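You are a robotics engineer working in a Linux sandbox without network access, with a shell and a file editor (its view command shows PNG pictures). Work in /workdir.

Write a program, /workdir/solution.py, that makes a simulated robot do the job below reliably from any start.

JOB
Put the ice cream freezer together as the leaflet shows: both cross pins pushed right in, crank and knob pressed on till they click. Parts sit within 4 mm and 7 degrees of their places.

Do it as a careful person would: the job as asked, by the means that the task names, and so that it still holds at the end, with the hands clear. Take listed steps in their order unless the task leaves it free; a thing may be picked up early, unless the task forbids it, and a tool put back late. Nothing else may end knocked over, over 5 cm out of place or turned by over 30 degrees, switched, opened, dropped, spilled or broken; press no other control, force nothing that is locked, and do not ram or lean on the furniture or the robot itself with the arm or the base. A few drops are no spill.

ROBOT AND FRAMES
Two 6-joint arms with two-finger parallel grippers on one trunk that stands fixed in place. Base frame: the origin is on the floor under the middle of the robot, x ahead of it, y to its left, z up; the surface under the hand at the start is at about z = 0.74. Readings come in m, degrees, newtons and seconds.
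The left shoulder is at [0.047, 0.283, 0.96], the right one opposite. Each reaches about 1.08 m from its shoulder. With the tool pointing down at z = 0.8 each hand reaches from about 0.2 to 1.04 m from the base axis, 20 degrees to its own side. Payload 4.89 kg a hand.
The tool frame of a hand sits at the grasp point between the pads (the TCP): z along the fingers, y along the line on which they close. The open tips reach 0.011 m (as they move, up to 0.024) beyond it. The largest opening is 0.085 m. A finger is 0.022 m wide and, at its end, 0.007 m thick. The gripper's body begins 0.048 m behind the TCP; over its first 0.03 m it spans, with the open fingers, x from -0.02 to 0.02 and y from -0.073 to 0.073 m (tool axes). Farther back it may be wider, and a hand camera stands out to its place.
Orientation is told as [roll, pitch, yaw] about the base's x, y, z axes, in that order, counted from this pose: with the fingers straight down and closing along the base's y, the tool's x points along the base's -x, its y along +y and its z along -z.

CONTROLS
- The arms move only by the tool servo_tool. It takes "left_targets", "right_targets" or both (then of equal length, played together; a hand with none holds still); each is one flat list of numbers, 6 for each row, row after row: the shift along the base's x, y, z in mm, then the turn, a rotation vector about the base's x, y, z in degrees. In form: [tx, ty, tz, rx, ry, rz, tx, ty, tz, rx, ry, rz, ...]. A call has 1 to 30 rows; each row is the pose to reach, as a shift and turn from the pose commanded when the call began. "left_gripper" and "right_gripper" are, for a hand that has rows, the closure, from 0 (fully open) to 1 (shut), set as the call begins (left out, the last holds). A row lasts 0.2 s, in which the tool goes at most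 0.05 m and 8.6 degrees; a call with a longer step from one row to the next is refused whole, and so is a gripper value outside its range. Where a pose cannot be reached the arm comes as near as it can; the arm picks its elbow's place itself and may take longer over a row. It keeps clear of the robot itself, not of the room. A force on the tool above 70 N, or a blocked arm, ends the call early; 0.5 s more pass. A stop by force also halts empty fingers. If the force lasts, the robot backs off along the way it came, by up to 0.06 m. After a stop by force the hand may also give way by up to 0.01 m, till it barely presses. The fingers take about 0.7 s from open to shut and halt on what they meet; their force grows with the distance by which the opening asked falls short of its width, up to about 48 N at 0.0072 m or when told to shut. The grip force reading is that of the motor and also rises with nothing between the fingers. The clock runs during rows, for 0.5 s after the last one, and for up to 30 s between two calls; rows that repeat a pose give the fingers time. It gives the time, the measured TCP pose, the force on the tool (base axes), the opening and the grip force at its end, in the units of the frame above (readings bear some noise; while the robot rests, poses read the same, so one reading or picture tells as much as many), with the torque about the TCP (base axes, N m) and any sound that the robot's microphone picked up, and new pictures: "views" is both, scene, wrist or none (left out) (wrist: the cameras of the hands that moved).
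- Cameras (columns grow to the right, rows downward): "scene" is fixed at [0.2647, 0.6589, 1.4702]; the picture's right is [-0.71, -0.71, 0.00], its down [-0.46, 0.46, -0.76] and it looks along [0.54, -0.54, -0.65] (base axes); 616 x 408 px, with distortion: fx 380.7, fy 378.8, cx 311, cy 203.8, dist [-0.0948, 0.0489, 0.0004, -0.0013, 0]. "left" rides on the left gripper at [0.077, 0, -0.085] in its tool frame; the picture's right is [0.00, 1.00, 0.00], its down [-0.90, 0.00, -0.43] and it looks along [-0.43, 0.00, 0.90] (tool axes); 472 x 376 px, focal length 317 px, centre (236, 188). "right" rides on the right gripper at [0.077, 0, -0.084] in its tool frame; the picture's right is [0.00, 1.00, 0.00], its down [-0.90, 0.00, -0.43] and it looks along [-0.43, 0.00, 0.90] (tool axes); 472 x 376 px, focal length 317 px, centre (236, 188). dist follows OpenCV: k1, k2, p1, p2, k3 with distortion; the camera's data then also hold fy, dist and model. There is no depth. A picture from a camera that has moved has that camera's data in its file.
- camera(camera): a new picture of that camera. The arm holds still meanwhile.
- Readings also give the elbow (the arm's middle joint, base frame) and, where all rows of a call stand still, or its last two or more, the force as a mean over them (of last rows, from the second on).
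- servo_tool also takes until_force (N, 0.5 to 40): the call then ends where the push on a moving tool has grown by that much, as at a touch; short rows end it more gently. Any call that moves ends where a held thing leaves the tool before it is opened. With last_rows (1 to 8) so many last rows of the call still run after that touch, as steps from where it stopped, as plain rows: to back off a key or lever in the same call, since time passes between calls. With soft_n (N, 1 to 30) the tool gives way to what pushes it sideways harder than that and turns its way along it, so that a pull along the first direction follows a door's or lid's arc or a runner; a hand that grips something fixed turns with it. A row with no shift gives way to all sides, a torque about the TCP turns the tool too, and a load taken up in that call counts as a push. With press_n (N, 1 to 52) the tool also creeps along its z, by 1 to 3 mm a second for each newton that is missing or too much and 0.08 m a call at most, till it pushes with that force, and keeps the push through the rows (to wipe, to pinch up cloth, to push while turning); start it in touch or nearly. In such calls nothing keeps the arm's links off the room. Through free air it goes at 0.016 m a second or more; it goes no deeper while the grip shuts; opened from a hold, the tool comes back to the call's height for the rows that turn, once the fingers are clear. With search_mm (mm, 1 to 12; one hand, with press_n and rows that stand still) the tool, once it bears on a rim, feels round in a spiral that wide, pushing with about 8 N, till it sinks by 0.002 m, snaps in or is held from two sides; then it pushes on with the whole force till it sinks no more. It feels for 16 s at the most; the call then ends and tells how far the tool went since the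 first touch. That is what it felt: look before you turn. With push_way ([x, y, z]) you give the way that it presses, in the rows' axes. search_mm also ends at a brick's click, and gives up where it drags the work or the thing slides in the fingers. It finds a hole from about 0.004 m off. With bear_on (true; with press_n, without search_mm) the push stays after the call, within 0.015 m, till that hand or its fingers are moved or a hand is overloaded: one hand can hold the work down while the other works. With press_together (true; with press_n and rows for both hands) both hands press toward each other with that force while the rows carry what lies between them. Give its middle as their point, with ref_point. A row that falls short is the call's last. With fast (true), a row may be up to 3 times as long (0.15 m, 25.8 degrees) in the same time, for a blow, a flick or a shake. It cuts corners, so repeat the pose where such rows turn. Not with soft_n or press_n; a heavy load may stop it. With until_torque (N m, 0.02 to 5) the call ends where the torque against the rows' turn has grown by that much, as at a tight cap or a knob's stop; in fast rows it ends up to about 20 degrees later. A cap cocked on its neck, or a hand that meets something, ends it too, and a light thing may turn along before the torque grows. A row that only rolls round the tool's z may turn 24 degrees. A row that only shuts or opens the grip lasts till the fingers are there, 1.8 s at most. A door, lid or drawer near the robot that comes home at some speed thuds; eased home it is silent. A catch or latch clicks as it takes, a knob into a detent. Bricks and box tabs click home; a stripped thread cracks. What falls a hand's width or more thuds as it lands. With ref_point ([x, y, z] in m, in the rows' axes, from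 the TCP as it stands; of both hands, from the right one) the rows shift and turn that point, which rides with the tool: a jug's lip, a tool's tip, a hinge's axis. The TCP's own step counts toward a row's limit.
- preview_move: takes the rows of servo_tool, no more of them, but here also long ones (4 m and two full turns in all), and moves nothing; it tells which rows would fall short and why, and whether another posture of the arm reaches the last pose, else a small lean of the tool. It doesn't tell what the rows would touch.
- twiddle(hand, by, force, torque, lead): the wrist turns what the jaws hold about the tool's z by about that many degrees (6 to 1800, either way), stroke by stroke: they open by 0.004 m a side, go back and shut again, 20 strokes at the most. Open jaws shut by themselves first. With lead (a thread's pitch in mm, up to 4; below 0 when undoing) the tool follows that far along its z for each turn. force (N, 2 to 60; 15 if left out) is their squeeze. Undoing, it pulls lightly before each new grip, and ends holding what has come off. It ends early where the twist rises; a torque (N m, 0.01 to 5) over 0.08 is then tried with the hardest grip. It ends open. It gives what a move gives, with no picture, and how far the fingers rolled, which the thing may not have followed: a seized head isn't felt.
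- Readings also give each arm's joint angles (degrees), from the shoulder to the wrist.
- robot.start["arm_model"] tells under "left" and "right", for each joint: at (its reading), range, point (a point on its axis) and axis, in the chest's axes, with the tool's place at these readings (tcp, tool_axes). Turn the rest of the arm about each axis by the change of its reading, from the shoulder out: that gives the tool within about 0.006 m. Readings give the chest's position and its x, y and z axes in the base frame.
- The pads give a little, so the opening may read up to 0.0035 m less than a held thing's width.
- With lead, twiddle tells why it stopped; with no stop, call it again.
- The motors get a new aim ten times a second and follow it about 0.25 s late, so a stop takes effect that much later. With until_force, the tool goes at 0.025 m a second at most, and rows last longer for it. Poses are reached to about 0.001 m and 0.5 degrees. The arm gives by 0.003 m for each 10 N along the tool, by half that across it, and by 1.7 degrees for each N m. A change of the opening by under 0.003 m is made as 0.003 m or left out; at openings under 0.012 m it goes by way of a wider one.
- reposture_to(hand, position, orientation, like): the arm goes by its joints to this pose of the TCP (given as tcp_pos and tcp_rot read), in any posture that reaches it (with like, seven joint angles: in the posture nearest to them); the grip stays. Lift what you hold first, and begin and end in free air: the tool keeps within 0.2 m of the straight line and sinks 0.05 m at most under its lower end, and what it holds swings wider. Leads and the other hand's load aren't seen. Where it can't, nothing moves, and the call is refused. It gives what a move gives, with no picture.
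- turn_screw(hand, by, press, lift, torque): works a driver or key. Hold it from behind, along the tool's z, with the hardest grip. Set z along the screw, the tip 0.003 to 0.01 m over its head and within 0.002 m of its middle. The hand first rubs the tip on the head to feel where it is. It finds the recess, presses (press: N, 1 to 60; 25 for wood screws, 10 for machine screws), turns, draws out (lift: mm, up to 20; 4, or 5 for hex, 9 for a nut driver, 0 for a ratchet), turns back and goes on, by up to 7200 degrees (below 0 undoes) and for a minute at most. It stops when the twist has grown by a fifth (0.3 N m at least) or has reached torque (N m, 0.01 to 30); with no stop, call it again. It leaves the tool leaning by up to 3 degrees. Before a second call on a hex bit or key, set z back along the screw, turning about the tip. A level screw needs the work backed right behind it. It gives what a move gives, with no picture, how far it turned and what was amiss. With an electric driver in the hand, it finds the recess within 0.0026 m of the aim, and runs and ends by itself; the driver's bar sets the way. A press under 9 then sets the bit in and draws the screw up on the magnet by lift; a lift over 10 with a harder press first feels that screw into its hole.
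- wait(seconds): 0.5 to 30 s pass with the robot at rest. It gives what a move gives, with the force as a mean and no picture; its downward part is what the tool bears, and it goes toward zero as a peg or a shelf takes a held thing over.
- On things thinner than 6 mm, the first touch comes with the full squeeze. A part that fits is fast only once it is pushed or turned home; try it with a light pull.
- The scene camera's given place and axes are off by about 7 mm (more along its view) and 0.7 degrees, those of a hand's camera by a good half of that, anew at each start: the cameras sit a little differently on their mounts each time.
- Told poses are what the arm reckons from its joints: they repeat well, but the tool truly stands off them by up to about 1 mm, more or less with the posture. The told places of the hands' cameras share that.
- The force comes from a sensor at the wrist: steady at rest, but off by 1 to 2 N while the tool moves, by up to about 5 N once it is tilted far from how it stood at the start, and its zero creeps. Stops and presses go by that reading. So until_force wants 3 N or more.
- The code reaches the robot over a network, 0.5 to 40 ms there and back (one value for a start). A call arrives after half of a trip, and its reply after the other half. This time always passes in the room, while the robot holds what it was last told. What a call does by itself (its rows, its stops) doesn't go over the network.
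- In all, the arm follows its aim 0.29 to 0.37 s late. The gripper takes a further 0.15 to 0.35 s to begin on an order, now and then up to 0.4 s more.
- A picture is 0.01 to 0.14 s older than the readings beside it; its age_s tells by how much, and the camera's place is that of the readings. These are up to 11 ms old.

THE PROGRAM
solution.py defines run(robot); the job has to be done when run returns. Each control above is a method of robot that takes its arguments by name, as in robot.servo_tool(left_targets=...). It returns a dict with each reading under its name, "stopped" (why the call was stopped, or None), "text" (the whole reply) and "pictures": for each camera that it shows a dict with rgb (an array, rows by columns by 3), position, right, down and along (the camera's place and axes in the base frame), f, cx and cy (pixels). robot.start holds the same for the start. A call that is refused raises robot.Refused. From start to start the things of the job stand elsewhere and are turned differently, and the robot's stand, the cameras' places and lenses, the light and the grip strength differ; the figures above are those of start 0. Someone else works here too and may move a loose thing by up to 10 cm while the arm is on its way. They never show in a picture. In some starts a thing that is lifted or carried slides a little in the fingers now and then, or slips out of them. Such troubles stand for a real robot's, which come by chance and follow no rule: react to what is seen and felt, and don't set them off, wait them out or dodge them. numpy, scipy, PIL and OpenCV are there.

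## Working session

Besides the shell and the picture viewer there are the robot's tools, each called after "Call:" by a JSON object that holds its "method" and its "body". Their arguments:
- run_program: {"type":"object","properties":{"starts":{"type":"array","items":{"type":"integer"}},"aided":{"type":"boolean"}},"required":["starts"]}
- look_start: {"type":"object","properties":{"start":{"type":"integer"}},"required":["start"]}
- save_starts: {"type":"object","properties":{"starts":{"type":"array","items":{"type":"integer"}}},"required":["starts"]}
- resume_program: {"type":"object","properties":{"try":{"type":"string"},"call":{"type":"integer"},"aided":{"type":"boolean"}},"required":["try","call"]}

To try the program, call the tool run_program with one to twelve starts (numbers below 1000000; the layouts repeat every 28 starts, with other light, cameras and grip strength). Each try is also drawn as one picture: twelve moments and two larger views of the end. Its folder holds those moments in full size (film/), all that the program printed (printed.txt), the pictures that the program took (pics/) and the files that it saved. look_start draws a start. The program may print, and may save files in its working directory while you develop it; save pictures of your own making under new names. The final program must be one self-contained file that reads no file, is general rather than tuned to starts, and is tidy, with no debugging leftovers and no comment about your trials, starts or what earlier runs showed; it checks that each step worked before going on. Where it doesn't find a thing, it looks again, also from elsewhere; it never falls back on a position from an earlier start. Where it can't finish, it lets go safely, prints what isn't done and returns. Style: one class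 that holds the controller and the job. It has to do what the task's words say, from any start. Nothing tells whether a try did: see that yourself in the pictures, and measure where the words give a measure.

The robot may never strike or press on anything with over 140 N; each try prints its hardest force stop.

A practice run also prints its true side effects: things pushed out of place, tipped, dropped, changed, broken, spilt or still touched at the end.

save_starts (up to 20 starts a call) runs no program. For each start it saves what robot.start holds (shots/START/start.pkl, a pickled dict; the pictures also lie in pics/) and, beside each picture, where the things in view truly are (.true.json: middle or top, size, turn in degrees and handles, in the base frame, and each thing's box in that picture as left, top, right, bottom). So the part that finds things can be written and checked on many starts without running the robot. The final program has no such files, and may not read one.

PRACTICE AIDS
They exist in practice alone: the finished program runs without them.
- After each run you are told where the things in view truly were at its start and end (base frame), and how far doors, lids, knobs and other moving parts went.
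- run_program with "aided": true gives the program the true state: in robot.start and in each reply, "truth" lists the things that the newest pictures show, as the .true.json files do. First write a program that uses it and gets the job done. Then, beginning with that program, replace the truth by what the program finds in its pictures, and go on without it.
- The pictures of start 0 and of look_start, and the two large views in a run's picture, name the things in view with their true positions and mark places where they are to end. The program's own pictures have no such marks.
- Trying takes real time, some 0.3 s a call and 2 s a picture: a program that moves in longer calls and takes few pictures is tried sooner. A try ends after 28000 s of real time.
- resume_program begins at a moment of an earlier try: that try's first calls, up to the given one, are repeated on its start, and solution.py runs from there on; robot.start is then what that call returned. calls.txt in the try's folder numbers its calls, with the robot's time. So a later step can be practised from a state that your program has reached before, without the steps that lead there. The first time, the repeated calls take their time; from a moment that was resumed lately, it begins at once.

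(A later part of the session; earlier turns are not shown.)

```bash
cd /workdir; ls -d runs/*|tail -1; cut -c1-220 $(ls -d runs/*|tail -1)/printed.txt | head -40
```

```text
runs/012_start1
      frame {'centre': [0.762, -0.004, 0.91], 'yaw': -90.0, 'tilt': 0, 'foot_top_z': [0.898, 0.922]}
      dasher {'centre': [0.761, -0.003, 0.849], 'yaw': 90.0, 'tilt': 0, 'foot_top_z': [0.758, 0.94]}
      tub {'centre': [0.762, -0.003, 0.828], 'yaw': -90.0, 'tilt': 0, 'foot_top_z': [0.74, 0.916]}
      pin {'centre': [0.709, -0.091, 0.906], 'yaw': -90.0, 'tilt': 0, 'foot_top_z': [0.898, 0.914]}
      pin2 {'centre': [0.697, -0.223, 0.748], 'yaw': 127.0, 'tilt': 0, 'foot_top_z': [0.74, 0.757]}
  in -38.1 [-0.24, 0.04, -0.34]
  in -34.5 [-0.47, 1.22, -0.37]
  in -32.2 [-0.17, 0.34, -0.34]
  in -29.2 [-0.23, 0.7, -0.59]
  in -26.1 [-0.29, 0.32, -0.47]
  in -22.6 [-0.45, 0.39, -0.29]
  in -20.4 [-0.52, 0.26, -0.25]
  in -16.9 [-0.16, -0.15, -0.33]
  in -14.2 [-0.42, 0.26, -0.5]
  in -10.6 [-0.46, 0.3, -0.61]
  in -8.1 [-0.46, 0.25, -0.32]
  in -5.0 [-0.39, 0.24, -0.44]
  in -2.3 [-0.39, 0.27, -0.45]
  in 0.7 [-3.47, -0.28, -0.03]
      pin {'centre': [0.751, -0.092, 0.906], 'yaw': -90.0, 'tilt': 0, 'foot_top_z': [0.898, 0.915]}
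      pin2 {'centre': [0.697, -0.223, 0.748], 'yaw': 127.0, 'tilt': 0, 'foot_top_z': [0.74, 0.757]}
      tub {'centre': [0.762, -0.004, 0.828], 'yaw': -90.0, 'tilt': 0, 'foot_top_z': [0.74, 0.916]}
down 172.8 None [0.7437, -0.0916, 0.9163] [-0.1, -0.1, 90.2] F [0.0, 0.3, 0.4] T [-0.05, 0.0, 0.01] w 0.0853 0.1 {}
  pinch 0.078 174.9 None [0.7437, -0.0916, 0.9163] [-0.1, -0.1, 90.2] F [0.2, 0.1, 0.3] T [-0.03, 0.02, 0.01] w 0.0785 0.0 {}
  pinch 0.074 177.1 None [0.7453, -0.0911, 0.9159] [0.2, 0.2, 89.7] F [0.9, -0.1, 0.1] T [0.0, -0.01, 0.03] w 0.0745 0.3 {}
  pinch 0.07 179.2 None [0.7475, -0.0904, 0.9159] [-0.1, -0.1, 90.2] F [-0.2, 0.1, 0.1] T [-0.03, -0.02, 0.02] w 0.0706 0.1 {}
  pinch 0.066 181.3 None [0.7496, -0.0921, 0.9164] [-0.1, -0.1, 90.2] F [0.0, 0.2, 0.2] T [-0.05, 0.0, 0.0] w 0.0662 0.0 {}
  pinch 0.062 183.4 None [0.7512, -0.0908, 0.9165] [-0.1, -0.1, 89.7] F [-0.1, -0.1, -0.1] T [-0.01, -0.03, 0.0] w 0.0623 0.0 {}
  pinch 0.058 185.6 None [0.7518, -0.091, 0.9163] [0.3, 0.2, 89.7] F [-1.4, 2.3, 0.4] T [-0.07, 0.02, 0.08] w 0.0608 10.8 {}
  pinch 0.05 187.7 None [0.7523, -0.0925, 0.9165] [0.3, -0.2, 90.0] F [-4.7, -0.3, 6.9] T [-0.17, 0.56, -0.16] w 0.0608 47.9 {}
      pin {'centre': [0.751, -0.093, 0.906], 'yaw': -90.0, 'tilt': 2, 'foot_top_z': [0.897, 0.915]}
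      pin2 {'centre': [0.697, -0.223, 0.748], 'yaw': 127.0, 'tilt': 0, 'foot_top_z': [0.74, 0.757]}
      tub {'centre': [0.762, -0.005, 0.828], 'yaw': -90.0, 'tilt': 0, 'foot_top_z': [0.74, 0.916]}
      pin {'centre': [0.751, -0.093, 0.906], 'yaw': -90.0, 'tilt': 2, 'foot_top_z': [0.897, 0.915]}
      pin2 {'centre': [0.71, 0.086, 0.907], 'yaw': -90.0, 'tilt': 0, 'foot_top_z': [0.899, 0.915]}
  in -38.6 [-0.36, 0.11, -0.38]
  in -35.3 [-2.74, -3.0, 0.33]
  in -31.1 [-1.28, -2.9, -0.61]
  in -29.2 [-1.79, -4.9, 0.1]
  in -26.2 [-1.48, -3.26, -0.58]
```

```bash
cd /workdir; ls dev runs; cat dev/base.py
```

```text
dev:
base.py
e1.py
geo.py
joint.pkl
joint.py
m0.png
m1.png
m2.png
models.py
ov1.py
tab.py
u.py
v.png
v2.png

runs:
002_start1
004_start0
005_start0
006_start3
007_start3
008_start1
009_start1
010_start1
011_start1
012_start1
import numpy as np, cv2, pickle, json, time
from scipy.spatial.transform import Rotation as Rot
from PIL import Image
np.set_printoptions(precision=4,suppress=True,linewidth=160)
R0=np.diag([-1.,1,-1]); UP=np.array([0,0,1.])
def rpy2R(r): return Rot.from_euler('xyz',r,degrees=True).as_matrix()@R0
def R2rpy(R): return Rot.from_matrix(R@R0.T).as_euler('xyz',degrees=True)
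def rz(a): return Rot.from_euler('z',a,degrees=True).as_matrix()
def ry(a): return Rot.from_euler('y',a,degrees=True).as_matrix()
def rx(a): return Rot.from_euler('x',a,degrees=True).as_matrix()
def rv(v): return Rot.from_rotvec(v,degrees=True).as_matrix()
def vr(R): return Rot.from_matrix(R).as_rotvec(degrees=True)
def unit(v): v=np.asarray(v,float); return v/np.linalg.norm(v)
def tool(yaw,tilt=0): return rz(yaw)@ry(-tilt)@R0
CAMP=np.array([0.077,0,-0.085]); CAMR=np.array([[0,1,0],[-0.9026,0,-0.4304],[-0.4304,0,0.9026]]).T
SIDE={'left':1,'right':-1}
def wrist(h,p,z):
    s=SIDE[h]; W=p-0.242*z-np.array([0.06,0.42*s,0.96])
    phi=np.arctan2(W[1],W[0])+s*np.arcsin(min(1,0.134/np.hypot(*W[:2])))
    e=np.array([np.cos(phi),np.sin(phi),0]); n=np.array([-e[1],e[0],0])
    return W,phi,e,n,unit(np.cross(z,n))
def ik(h,p,R):
    s=SIDE[h]; z=R[:,2]; W,phi,e,n,a=wrist(h,np.asarray(p,float),z)
    P=W-0.1*a; r,hh=P@e,P[2]; D=np.hypot(r,hh)
    q3=np.arccos(np.clip((D*D-0.425**2-0.392**2)/(2*0.425*0.392),-1,1))
    q2=np.arctan2(r,hh)-np.arctan2(0.392*np.sin(q3),0.425+0.392*np.cos(q3))
    q4=q2+q3-np.arctan2(-a[2],a@e); q5=np.arccos(-s*z@n); q6=s*np.arctan2(np.cross(a,R[:,0])@z,-a@R[:,0])
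    return np.degrees([-s*phi,q2,q3,q4,q5,q6]),D
def ok(h,p,R):
    q,D=ik(h,p,R); return D<0.808 and abs(q[5])<170 and 20<q[4]<160
class B:
    def __init__(s,robot):
        s.r=robot; s.last=robot.start; s.n=0; s.t0=time.time()
        s.cmd={h:s.pose(h) for h in('left','right')}
    def pose(s,h): return np.array(s.last[h+'_tcp_pos']),rpy2R(s.last[h+'_tcp_rot'])
    def play(s,h,poses,grip=None,**kw):
        while poses:
            p0,Ra=s.cmd[h]; n=0
            while n<min(30,len(poses)) and np.linalg.norm(vr(poses[n][1]@Ra.T))<165: n+=1
            rows=[float(x) for p,R in poses[:n] for x in [*((p-p0)*1000),*vr(R@Ra.T)]]
            a={h+'_targets':rows}
            if grip is not None: a[h+'_gripper']=float(grip); grip=None
            s.last=s.r.servo_tool(**a,**kw); s.cmd[h]=poses[n-1]; poses=poses[n:]
            p,R=s.pose(h)
            if s.last['stopped'] or np.linalg.norm(p-s.cmd[h][0])>0.012 or 'press_n' in kw or 'soft_n' in kw:
                if 'press_n' not in kw and 'until_force' not in kw: print('STOP/SHORT',s.last['stopped'],p,s.cmd[h][0],s.last['text'][:0])
                s.cmd[h]=(p,R); break
        return s.last
    def move(s,h,p,R=None,grip=None,step=0.045,hold=0,**kw):
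        p0,Ra=s.cmd[h]; R=Ra if R is None else R; p=np.array(p,float)
        v=vr(R@Ra.T); n=max(1,int(np.ceil(max(np.linalg.norm(p-p0)/step,np.linalg.norm(v)/8))))
        return s.play(h,[(p0+(p-p0)*i/n,rv(v*i/n)@Ra) for i in list(range(1,n+1))+[n]*hold],grip,**kw)
    def swing(s,h,a,b):
        (p0,Ra),(p1,Rb)=a,b; q0=ik(h,p0,Ra)[0][5]; q1=ik(h,p1,Rb)[0][5]
        def at(t):
            p=p0+(p1-p0)*t; z=unit(Ra[:,2]*(1-t)+Rb[:,2]*t)
            while True:
                W,phi,e,n,ax=wrist(h,p,z); x=rv(-z*SIDE[h]*(q0+(q1-q0)*t))@-ax
                R=np.stack([x,np.cross(z,x),z],1)
                if ik(h,p,R)[1]<0.81: return p,R
                p=p-e*0.003
        n=1
        while True:
            P=[a]+[at(i/n) for i in range(1,n+1)]
            if all(np.linalg.norm(u[0]-w[0])<0.047 and np.linalg.norm(vr(u[1]@w[1].T))<8.2 for u,w in zip(P,P[1:])): return P[1:]
            n+=1+n//8
    def go(s,h,p,R,z=1.0,grip=None,hold=1):
        p=np.array(p,float); p0,Ra=s.cmd[h]
        if not ok(h,p,R): print('UNREACHABLE',h,p,R2rpy(R),ik(h,p,R)); return None
        W=[(p0,Ra),(np.array([*p0[:2],max(z,p0[2])]),Ra),(np.array([*p[:2],max(z,p[2])]),R),(p,R)]
        P=[(p0,Ra)]
        for w in W[1:]:
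            if np.linalg.norm(w[0]-P[-1][0])>1e-4 or np.linalg.norm(w[1]-P[-1][1])>1e-4: P+=s.swing(h,P[-1],w)
        return s.play(h,P[1:]+[(p,R)]*hold,grip)
    def campose(s,c,look,right):
        a=np.array(look,float)-c; a/=np.linalg.norm(a); r=np.array(right,float); r-=a*(r@a); r/=np.linalg.norm(r)
        Rc=np.stack([r,np.cross(a,r),a],1); R=Rc@CAMR.T
        return np.array(c)-R@CAMP,R
    def shot(s,h,name):
        r=s.r.camera(camera=h); p=r['pictures'][h]
        pickle.dump(dict(pic=p,truth=r.get('truth'),pose=s.pose(h) if h!='scene' else None,hand=h),open(f'{name}.pkl','wb'))
        Image.fromarray(np.asarray(p['rgb'])).save(f'{name}.png'); return r
    def things(s):
        T={}
        for t in s.last['truth']:
            n=t['name'].split()[-1]
            T[n+('2' if n in T else '')]=t
        return T
    def survey(s,h,name,look,d,views,z=1.0):
        for az,el in views:
            v=rz(az)@np.array([np.sin(np.radians(el)),0,-np.cos(np.radians(el))])
            p,R=s.campose(np.array(look)-v*d,look,rz(az)@np.array([0,1,0]))
            if s.go(h,p,R,z,hold=2): s.shot(h,f'{name}_{az}_{el}')
class X(B):
    def play(s,h,poses,grip=None,**kw):
        p0,Ra=s.cmd[h]
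        r=B.play(s,h,poses,grip,**kw)
        for k in r:
            if 'reach' in k: print('   !!',k,r[k])
        s.cmd[h]=s.pose(h); return r
    def fine(s,h,p,R=None):
        R=s.cmd[h][1] if R is None else R
        s.move(h,p,R,hold=2,step=0.02)
        if np.linalg.norm(s.cmd[h][0]-p)>0.0003 or np.linalg.norm(vr(R@s.cmd[h][1].T))>0.2: s.move(h,p,R,hold=2)
    def rel(s,h,d,**k): return s.move(h,s.cmd[h][0]+np.array(d,float),**k)
    def grip(s,h,w): return s.rel(h,[0,0,0],grip=float(np.clip(1-w/0.0853,0,1)),hold=4)
    def rep(s,h,tag):
        L=s.last; print(tag,L['t'],L['stopped'],L[h+'_tcp_pos'],L[h+'_tcp_rot'],'F',L[h+'_wrist_force'],'T',L[h+'_torque'],'w',L[h+'_width'],L[h+'_gripper_force'],{k:v for k,v in L.items() if not any(q in k for q in('allow','mean','tcp_','wrist_f','_torque','width','gripper_f','joint','elbow','chest','truth','pict','text','stopped')) and k!='t'})
    def tru(s,*names,cam='scene'):
        r=s.r.camera(camera=cam); T={}
        for t in r['truth']:
            n=t['name'].split()[-1]; T[n+('2' if n in T else '')]=t
        for n in names: print('     ',n,{k:v for k,v in T.get(n,{}).items() if k not in('name','size')})
        return T
def tip(w): return 0.0245-0.0135*(w/0.085)**2.5
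```

```bash
cd /workdir; cat dev/geo.py dev/models.py dev/joint.py dev/u.py; cat dev/e1.py
```

```text
from u import *
import glob
def lathe(profile,n=32,at=(0,0,0),R=np.eye(3),phase=0):
    a=(np.arange(n)+phase)*2*np.pi/n
    V=np.array([[r*np.cos(t),r*np.sin(t),z] for r,z in profile for t in a])
    F=[(i*n+j,i*n+(j+1)%n,(i+1)*n+(j+1)%n,(i+1)*n+j) for i in range(len(profile)-1) for j in range(n)]
    return V@R.T+at,F
def box(x,y,z,R=np.eye(3),at=(0,0,0)):
    V=np.array([[a,b,c] for a in sorted(x) for b in sorted(y) for c in sorted(z)],float)
    return V@R.T+at,[(0,1,3,2),(4,6,7,5),(0,4,5,1),(2,3,7,6),(0,2,6,4),(1,5,7,3)]
def turned(parts): return parts+[(V*[-1,-1,1],F) for V,F in parts]
def tubeb(x,y,z,xi,yi):
    return [box((x[0],xi[0]),y,z),box((xi[1],x[1]),y,z),box(xi,(y[0],yi[0]),z),box(xi,(yi[1],y[1]),z)]
class Mesh:
    def __init__(s,parts,step=2.0,like=None):
        V=[];F=[];k=0
        for v,f in parts: V.append(v);F+=[[i+k for i in q] for q in f];k+=len(v)
        s.V=V=np.vstack(V)/1000; s.F=F=np.array(F)
        if like is not None:
            s.P=V[like.A]*(1-like.t[:,None])+V[like.B]*like.t[:,None]; return
        N=np.cross(V[F[:,2]]-V[F[:,0]],V[F[:,3]]-V[F[:,1]]); s.N=N=N/(np.linalg.norm(N,axis=1)[:,None]+1e-15)
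        E={}
        for i,q in enumerate(F):
            for a,b in zip(q,np.roll(q,-1)):
                if np.linalg.norm(V[a]-V[b])>1e-6: E.setdefault(tuple(sorted(map(tuple,np.round(V[[a,b]],6)))),[a,b]).append(i)
        A=[];Bb=[];t=[];fa=[];fb=[]
        for e in E.values():
            if len(e)!=4: continue
            n=max(1,int(np.linalg.norm(V[e[0]]-V[e[1]])*1000/step))
            for j in range(n): A.append(e[0]);Bb.append(e[1]);t.append((j+.5)/n);fa.append(e[2]);fb.append(e[3])
        s.A,s.B,s.t,s.fa,s.fb=map(np.array,(A,Bb,t,fa,fb))
        s.P=V[s.A]*(1-s.t[:,None])+V[s.B]*s.t[:,None]; D=V[s.B]-V[s.A]; s.D=D/np.linalg.norm(D,axis=1)[:,None]
        s.sharp=(N[s.fa]*N[s.fb]).sum(1)<0.85
    def hidden(s,eye,P):
        Q=s.V[s.F]-eye; d=(Q[:,0]*s.N).sum(1); f=d<0; Q=Q[f]; r=P-eye
        m=(r@s.N[f].T)*(1-0.0006/np.linalg.norm(r,axis=1))[:,None]<d[f]
        for k in range(4): m&=r@np.cross(Q[:,k],Q[:,(k+1)%4]).T<=1e-14
        return m.any(1)
    def visible(s,eye):
        r=s.P-eye; a=(r*s.N[s.fa]).sum(1)<0; b=(r*s.N[s.fb]).sum(1)<0
        i=np.nonzero((a!=b)|(s.sharp&a))[0]
        return i[~s.hidden(eye,s.P[i])]
def campose(d,cal):
    p=d['pic']; Rc=np.stack([p['right'],p['down'],p['along']],1)
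    return np.array(p['position'])+Rc@cal[:3]/1000, Rc@rv(cal[3:])
def project(d,cal,X):
    o,Rc=campose(d,cal); Y=(X-o)@Rc; p=d['pic']
    return Y[:,:2]/Y[:,2:]*p['f']+[p['cx'],p['cy']]
def fingermask(uv):
    u=np.abs(uv[:,0]-236); v=uv[:,1]
    return ((v>240)&(u>100))|(u>232)|(v<4)|(v>371)
def edges(d,uv,nrm,rng,sig):
    if 'img' not in d: d['img']=cv2.GaussianBlur(np.sqrt(d['pic']['rgb'].astype(np.float32)+8),(0,0),0.6)
    k=np.arange(-rng-1,rng+1.01,0.5); tan=nrm[:,::-1]*[1,-1]; S=0
    for w in (-1.2,0,1.2):
        q=(uv[:,None]+nrm[:,None]*k[None,:,None]+tan[:,None]*w+OFF).astype(np.float32)
        S=S+cv2.remap(d['img'],q[...,0],q[...,1],cv2.INTER_LINEAR,borderMode=cv2.BORDER_REPLICATE)/3
    g=np.linalg.norm(S[:,2:]-S[:,:-2],axis=2); k=k[1:-1]
    pk=(g[:,1:-1]>=g[:,2:])&(g[:,1:-1]>g[:,:-2]); sc=pk*np.minimum(g[:,1:-1],1.0)*np.exp(-k[1:-1]**2/2/sig**2)
    j=sc.argmax(1)+1; i=np.arange(len(uv)); a,b,c=g[i,j-1],g[i,j],g[i,j+1]
    off=k[j]+0.25*(a-c)/np.minimum(a-2*b+c,-1e-6)
    return np.where(sc.max(1)>0,off,0),np.clip((b-0.12)/0.4,0,1)*(sc.max(1)>0)
OFF=-0.5
def overlay(d,cal,items,scale=3,crop=None):
    im=cv2.resize(np.asarray(d['pic']['rgb']),None,fx=scale,fy=scale,interpolation=cv2.INTER_CUBIC); U=[]
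    for m,R,p in items:
        o,_=campose(d,cal); i=m.visible((o-p)@R); uv=project(d,cal,m.P[i]@R.T+p); U.append(uv)
        for u,v in uv:
            if abs(u)<2000 and abs(v)<2000: cv2.circle(im,(int((u*scale-.5)*16),int((v*scale-.5)*16)),12,(0,255,255),-1,cv2.LINE_AA,4)
    if crop:
        U=np.vstack(U); c=np.clip((U.min(0)+U.max(0))/2,np.array(crop)/2,np.array([472,376])-np.array(crop)/2); x,y=((c-np.array(crop)/2)*scale).astype(int)
        im=im[y:y+crop[1]*scale,x:x+crop[0]*scale]
    return im[::-1,::-1].copy()
from geo import *
M={}
def model(**k):
    def f(fn): M[fn.__name__]=(fn,k); return fn
    return f
@model(ro=88.,rb=78.,h=136.,t=9.,fl=15.,ri=41.,rr=45.,rh=26.,x0=77.,x1=99.5,x2=104.,yo=20.,yi=11.5,zf=156.,zt=176.,ze=150.,hx=88.,hz=166.,hs=3.5,z0=136.,b0=20.5,b1=34.5,b2=101.,b3=115.,bt=0.8,sx=91.,sy=10.,sz=102.)
def tub(ro,rb,h,t,fl,ri,rr,rh,x0,x1,x2,yo,yi,zf,zt,ze,hx,hz,hs,z0,b0,b1,b2,b3,bt,sx,sy,sz):
    lug=[box((x0,x1),(-yo,yo),(z0,zf)),box((x0,x1),(yi,yo),(zf,zt)),box((x0,x1),(-yo,-yi),(zf,zt)),box((x1,x2),(-yo,yo),(ze,zt))]
    lug+=[box((hx-hs,hx+hs),(y-.05,y+.05),(hz-hs,hz+hs)) for y in (-yo,yo)]+[box((sx-4,sx),(-sy,sy),(sz,z0))]
    w=lambda z:rb+(ro-rb)*z/h
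    hoops=[lathe([(w(a),a),(w(a)+bt,a),(w(b)+bt,b),(w(b),b)],16,phase=PH) for a,b in ((b0,b1),(b2,b3))]
    return [lathe([(0,0),(rb,0),(ro,h),(ro-t,h),(rb+(ro-rb)*fl/h-t,fl),(0,fl)],16,phase=PH),lathe([(rr,fl),(rr,rh),(ri,rh),(ri,fl)])]+hoops+turned(lug)
PH=0.5
@model(r=39.,ri=37.,h=116.,fl=2.)
def can(r,ri,h,fl): return [lathe([(0,0),(r,0),(r,h),(ri,h),(ri,fl),(0,fl)],48)]
@model(r=34.,ri=28.,t=4.,b=5.,s=4.5,h=182.,st=3.3,hc=180.,x0=13.,x1=34.,y=6.5,z0=60.,z1=83.,xi0=15.5,xi1=31.,yi=4.,ab=2.5,a0=65.,a1=77.)
def dasher(r,ri,t,b,s,h,st,hc,x0,x1,y,z0,z1,xi0,xi1,yi,ab,a0,a1):
    sock=tubeb((x0,x1),(-y,y),(z0,z1),(xi0,xi1),(-yi,yi))
    return [lathe([(ri,0),(r,0),(r,t),(ri,t),(ri,0)]),box((-ri,ri),(-b,b),(0,t)),lathe([(s,t),(s,hc),(st,h),(0,h)],24),box((-x0,x0),(-ab,ab),(a0,a1))]+turned(sock)
@model(r=42.5,t=14.,s=14.,h=32.,b=5.5,bc=6.8)
def lid(r,t,s,h,b,bc): return [lathe([(0,0),(r,0),(r,t),(s,t),(s,h),(bc,h),(b,h-1.5),(b,t)],48)]
@model(l=99.,w=11.,t=15.,r=23.,h=24.,b=5.5,bc=7.,hx=90.,hz=7.5,hs=3.3)
def frame(l,w,t,r,h,b,bc,hx,hz,hs): return [lathe([(0,0),(r,0),(r,h),(bc,h),(b,h-1.5),(b,1)])]+turned([box((20,l),(-w,w),(0,t)),box((hx-hs,hx+hs),(-w-.1,w+.1),(hz-hs,hz+hs))])
@model(r=9.2,l=20.,s=2.5,sl=33.,tl=38.,tr=0.8)
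def pin(r,l,s,sl,tl,tr): return [lathe([(0,-l),(r,-l),(r,0),(0,0)],8,R=ry(90),phase=.5),lathe([(s,0),(s,sl),(tr,tl),(0,tl)],16,R=ry(90))]
@model(r=13.,h=24.,b=5.,bc=6.5,w=7.,t=8.,L=66.,re=11.,te=9.,s=3.3,ph=33.)
def crank(r,h,b,bc,w,t,L,re,te,s,ph): return [lathe([(b,15),(b,1.5),(bc,0),(r,0),(r,h),(0,h)]),box((10,L-8),(-w,w),(0.1,t)),lathe([(0,0),(re,0),(re,te),(s,te),(s,ph),(0,ph)],24,at=(L,0,0))]
@model(r=11.,z1=24.,r2=14.,z2=35.,r3=12.,z3=42.,r4=7.,h=45.,b=3.8,bc=5.)
def knob(r,z1,r2,z2,r3,z3,r4,h,b,bc): return [lathe([(b,15),(b,1.5),(bc,0),(r,0),(r,z1),(r2,z2),(r3,z3),(r4,h),(0,h)],24)]
@model(x=30.,y=50.,t=14.,d=28.,sx=12.,sy=8.,sz=36.,px=7.,py=3.,pz=114.)
def holder(x,y,t,d,sx,sy,sz,px,py,pz): return [box((-x,x),(-y,y),(0,t))]+turned([box((-sx,sx),(d-sy,d+sy),(t,sz)),box((-px,px),(d-py,d+py),(t,pz))])
def build(n,P=None,**k): return Mesh(M[n][0](**(P or M[n][1])),**k)
from models import *
import sys,os
T=load('../runs/007_start3/T.pkl')
def P(n,z=0.74): return rz(T[n]['yaw']),np.array([*T[n]['centre'][:2],z])
obj={n:[n,*P(n)] for n in ('tub','can','dasher','lid','frame')}
obj['holder']=['holder',rz(T['paddle']['yaw']),np.array([0.8845,0.329,0.74])]
for n in ('pin','pin2'):
    R=rz(T[n]['yaw']+90); obj[n]=['pin',R,np.array([*T[n]['centre'][:2],0.7485])-R[:,0]*0.009]
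R=rz(140)@ry(1.7)@rx(-88); obj['crank']=['crank',R,np.array(T['crank']['centre'])-R@[0.032,0,0.0165]]
if len(sys.argv)>1:
    R=rz(140)@ry(1.7)@rx(88); obj['crank']=['crank',R,np.array(T['crank']['centre'])-R@[0.032,0,0.0165]]
R=rz(float(os.environ.get('KY',-103)))@ry(84); obj['knob']=['knob',R,np.array(T['knob']['centre'])-R@[0,0,0.0225]]
views=[]
for D in ('../runs/006_start3/','../runs/007_start3/'):
    for f in sorted(glob.glob(D+'*_*_*.pkl')):
        d=load(f); d['name']=f[8:11]+os.path.basename(f)[:-4]
        d['hand']=d.get('hand') or ('right' if re.match('pin|crank|knob|frame',os.path.basename(f)) else 'left') if (re:=__import__('re')) else 0
        views.append(d)
cal={'left':np.zeros(6),'right':np.zeros(6)}
dims={n:dict(M[n][1]) for n in M}
FIX={'tub':['zt','x2'],'can':['r','h'],'dasher':['r','h','xi0','xi1'],'lid':['r','h'],'frame':['l','h'],'holder':['pz','y'],'knob':['h'],'crank':['ph'],'pin':[]}
def run(sched):
  for rng,sig,fitd in sched:
    ms={n:build(n,dims[n]) for n in M}
    idx={};k=12
    for o in obj: idx[o]=k;k+=6
    didx={}
    for n in M:
        for q in dims[n]:
            if fitd and q not in FIX[n]: didx[n,q]=k;k+=1
    dP={(n,q):(build(n,{**dims[n],q:dims[n][q]+0.1},like=ms[n]).P-ms[n].P)/0.1 for n,q in didx}
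    H=np.zeros((k,k));g=np.zeros(k);st={}
    for d in views:
        c=cal[d['hand']]; eye,Rc=campose(d,c); f=d['pic']['f']
        for o,(n,R,p) in obj.items():
            m=ms[n]; Y=(p-eye)@Rc
            if Y[2]<0.05 or np.linalg.norm(Y)>0.42 or abs(Y[0]/Y[2])>1.3 or abs(Y[1]/Y[2])>1.3: continue
            i=m.visible((eye-p)@R); X=m.P[i]@R.T+p; uv=project(d,c,X); keep=~fingermask(uv)&((X-eye)@Rc[:,2]>0.05)
            for o2,(n2,R2,p2) in obj.items():
                if o2!=o and n2 in('tub','can','dasher','holder') and keep.any(): keep[keep]=~ms[n2].hidden((eye-p2)@R2,(X[keep]-p2)@R2)
            i=i[keep];X=X[keep];uv=uv[keep]
            if len(i)<10: continue
            t=project(d,c,X+m.D[i]@R.T*1e-4)-uv; L=np.linalg.norm(t,axis=1); nrm=t[:,::-1]*[1,-1]/L[:,None]
            off,w=edges(d,uv,nrm,rng,sig); w=w/(1+(off/(sig*0.6))**2)*np.minimum(1,L/1e-4*0.002/3)
            Y=(X-eye)@Rc; gc=f*np.c_[nrm/Y[:,2:],-(nrm*Y[:,:2]).sum(1)/Y[:,2]**2]; gw=gc@Rc.T
            cols=list(range(0,6) if d['hand']=='left' else range(6,12))+list(range(idx[o],idx[o]+6))
            J=[-gc/1000,-np.cross(Y,gc)*np.pi/180,gw/1000,np.cross(X-p,gw)*np.pi/180]
            for (n2,q),kk in didx.items():
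                if n2==n: cols.append(kk); J.append(((dP[n,q][i]@R.T)*gw).sum(1)[:,None])
            J=np.hstack(J); H[np.ix_(cols,cols)]+=J.T@(J*w[:,None]); g[cols]+=J.T@(w*off)
            st.setdefault(o,[]).append([w.sum(),(w*off**2).sum(),len(w)])
    pr=np.ones(k)*(3 if fitd else 0.3)
    for o in obj:
        if o not in('crank','knob'): pr[idx[o]+2:idx[o]+5]=1e8
        if o in('can','lid'): pr[idx[o]+5]=1e8
    x=np.linalg.solve(H+np.diag(pr),g)
    cal['left']+=x[:6];cal['right']+=x[6:12]
    for o in obj: obj[o][2]=obj[o][2]+x[idx[o]:idx[o]+3]/1000; obj[o][1]=rv(x[idx[o]+3:idx[o]+6])@obj[o][1]
    for (n,q),kk in didx.items(): dims[n][q]+=x[kk]
  print(cal,{o:(round(np.sum(v,0)[0]/np.sum(v,0)[2],2),round((np.sum(v,0)[1]/np.sum(v,0)[0])**.5,2)) for o,v in st.items()})
if __name__=='__main__':
    run([(10,6,0)]*4+[(6,3,0)]*3); run([(6,3,1)]*4+[(4,1.8,1)]*5+[(3,1.2,1)]*5)
    for n in dims: print(n,{q:round(float(v),1) for q,v in dims[n].items()})
    for o in obj: print(o,obj[o][2],Rot.from_matrix(obj[o][1]).as_euler('xyz',degrees=True))
    pickle.dump((cal,obj,dims),open('joint.pkl','wb'))
import sys; sys.path.insert(0,'/workdir/dev')
from base import *
def load(f): return pickle.load(open(f,'rb'))
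def ray(p,u,v):
    d=np.array(p['right'])*(u-p['cx'])/p['f']+np.array(p['down'])*(v-p['cy'])/p['f']+np.array(p['along']); return np.array(p['position']),d/np.linalg.norm(d)
def onz(p,u,v,z):
    o,d=ray(p,u,v); return o+d*(z-o[2])/d[2]
def proj(p,X):
    X=np.asarray(X,float)-p['position']; z=X@p['along']; return np.stack([p['cx']+p['f']*(X@p['right'])/z,p['cy']+p['f']*(X@p['down'])/z],-1)
def tri(obs):
    A=np.zeros((3,3));b=np.zeros(3)
    for p,u,v in obs:
        o,d=ray(p,u,v); M=np.eye(3)-np.outer(d,d); A+=M;b+=M@o
    return np.linalg.solve(A,b)
def montage(files,out='/workdir/dev/v.png',cols=2,scale=2,rot=0,crop=None):
    ims=[Image.open(f) if isinstance(f,str) else Image.fromarray(f) for f in files]
    if crop: ims=[im.crop(crop) for im in ims]
    w,h=max(i.size[0] for i in ims),max(i.size[1] for i in ims); w=int(w*scale);h=int(h*scale)
    M=Image.new('RGB',(w*cols,h*((len(ims)+cols-1)//cols)))
    for i,im in enumerate(ims):
        im=im.rotate(rot).resize((int(im.size[0]*scale),int(im.size[1]*scale)),Image.BICUBIC); M.paste(im,((i%cols)*w,(i//cols)*h))
    M.save(out)
def run(robot):
    b=X(robot); h='right'
    c=np.array([0.7615,-0.003,0.74])
    b.go('left',[0.5,0.55,1.1],R0,grip=0)
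    R=tool(-102); f=np.array([0.884,-0.317,0.74]); off=np.array([0,0,0.004+tip(0.048)])
    b.go(h,f+off+[0,0,0.04],R,grip=0.2,z=0.95); b.fine(h,f+off,R); b.grip(h,0); b.rel(h,[0,0,0.04],step=0.01,hold=3)
    R=tool(-90); b.go(h,c+off+[0,0,0.22],R,z=1.0); b.fine(h,c+off+[0,0,0.205],R); b.rel(h,[0,0,-0.06],until_force=6,step=0.01)
    b.grip(h,0.07); b.rel(h,[0,0,0.06],step=0.02); b.tru('frame','dasher','tub',cam=h)
    for k,(xy,yaw,s) in enumerate([((0.663,-0.154),80+90,-1),((0.697,-0.223),127+90,1)]):
        d=rz(yaw)@[1,0,0]; face=np.array([*xy,0.7485])-d*0.009
        off=np.array([-0.013,0,tip(0.017)-0.0055])
        R=tool(yaw); p=face+rz(yaw)@off; fl=0
        b.go(h,p+[0,0,0.04],R,grip=0.55,z=0.95); b.fine(h,p,R); b.grip(h,0); b.rel(h,[0,0,0.04],step=0.01,hold=3)
        hole=c+[-0.0205,s*0.0882,0.1663]; R=tool(fl)
        b.go(h,hole+off-[0.06,0,0],R,z=0.97); b.fine(h,hole+off-[0.041,0,0],R); b.shot(h,f'pin_over{k}'); b.tru('pin','pin2',cam=h)
        for i in range(14):
            b.move(h,hole+off+[-0.038+0.003*i,0,0],R,hold=3); print(f'  in {(b.cmd[h][0]-hole-off)[0]*1000:.1f}',b.last[h+'_mean force'])
            if b.last[h+'_mean force'][0]<-3: break
        T=b.tru('pin','pin2','tub',cam=h)
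        b.grip(h,0.03); b.rel(h,[0,0,0.06],step=0.02); b.shot(h,f'pin_in{k}')
        R=tool(90); p=c+[-0.018,s*0.0882,0.160+tip(0.07)]
        b.go(h,p+[0,0,0.04],R,grip=0,z=0.97); b.shot(h,f'pin_pinch{k}'); b.move(h,p,R,until_force=5); b.rep(h,'down')
        if b.last['stopped']: b.rel(h,[0,0,0.06]); continue
        for w in (0.078,0.074,0.07,0.066,0.062,0.058,0.05):
            b.move(h,p+[(0.078-max(w,0.061))/2,0,0],R,grip=1-w/0.0853,hold=6); b.rep(h,f'  pinch {w}')
        b.grip(h,0.085); b.rel(h,[0,0,0.06],step=0.02); b.tru('pin','pin2','tub',cam=h)
    b.survey(h,'asm',c+[0,0,0.16],0.22,[(0,45)],z=1.02)
```

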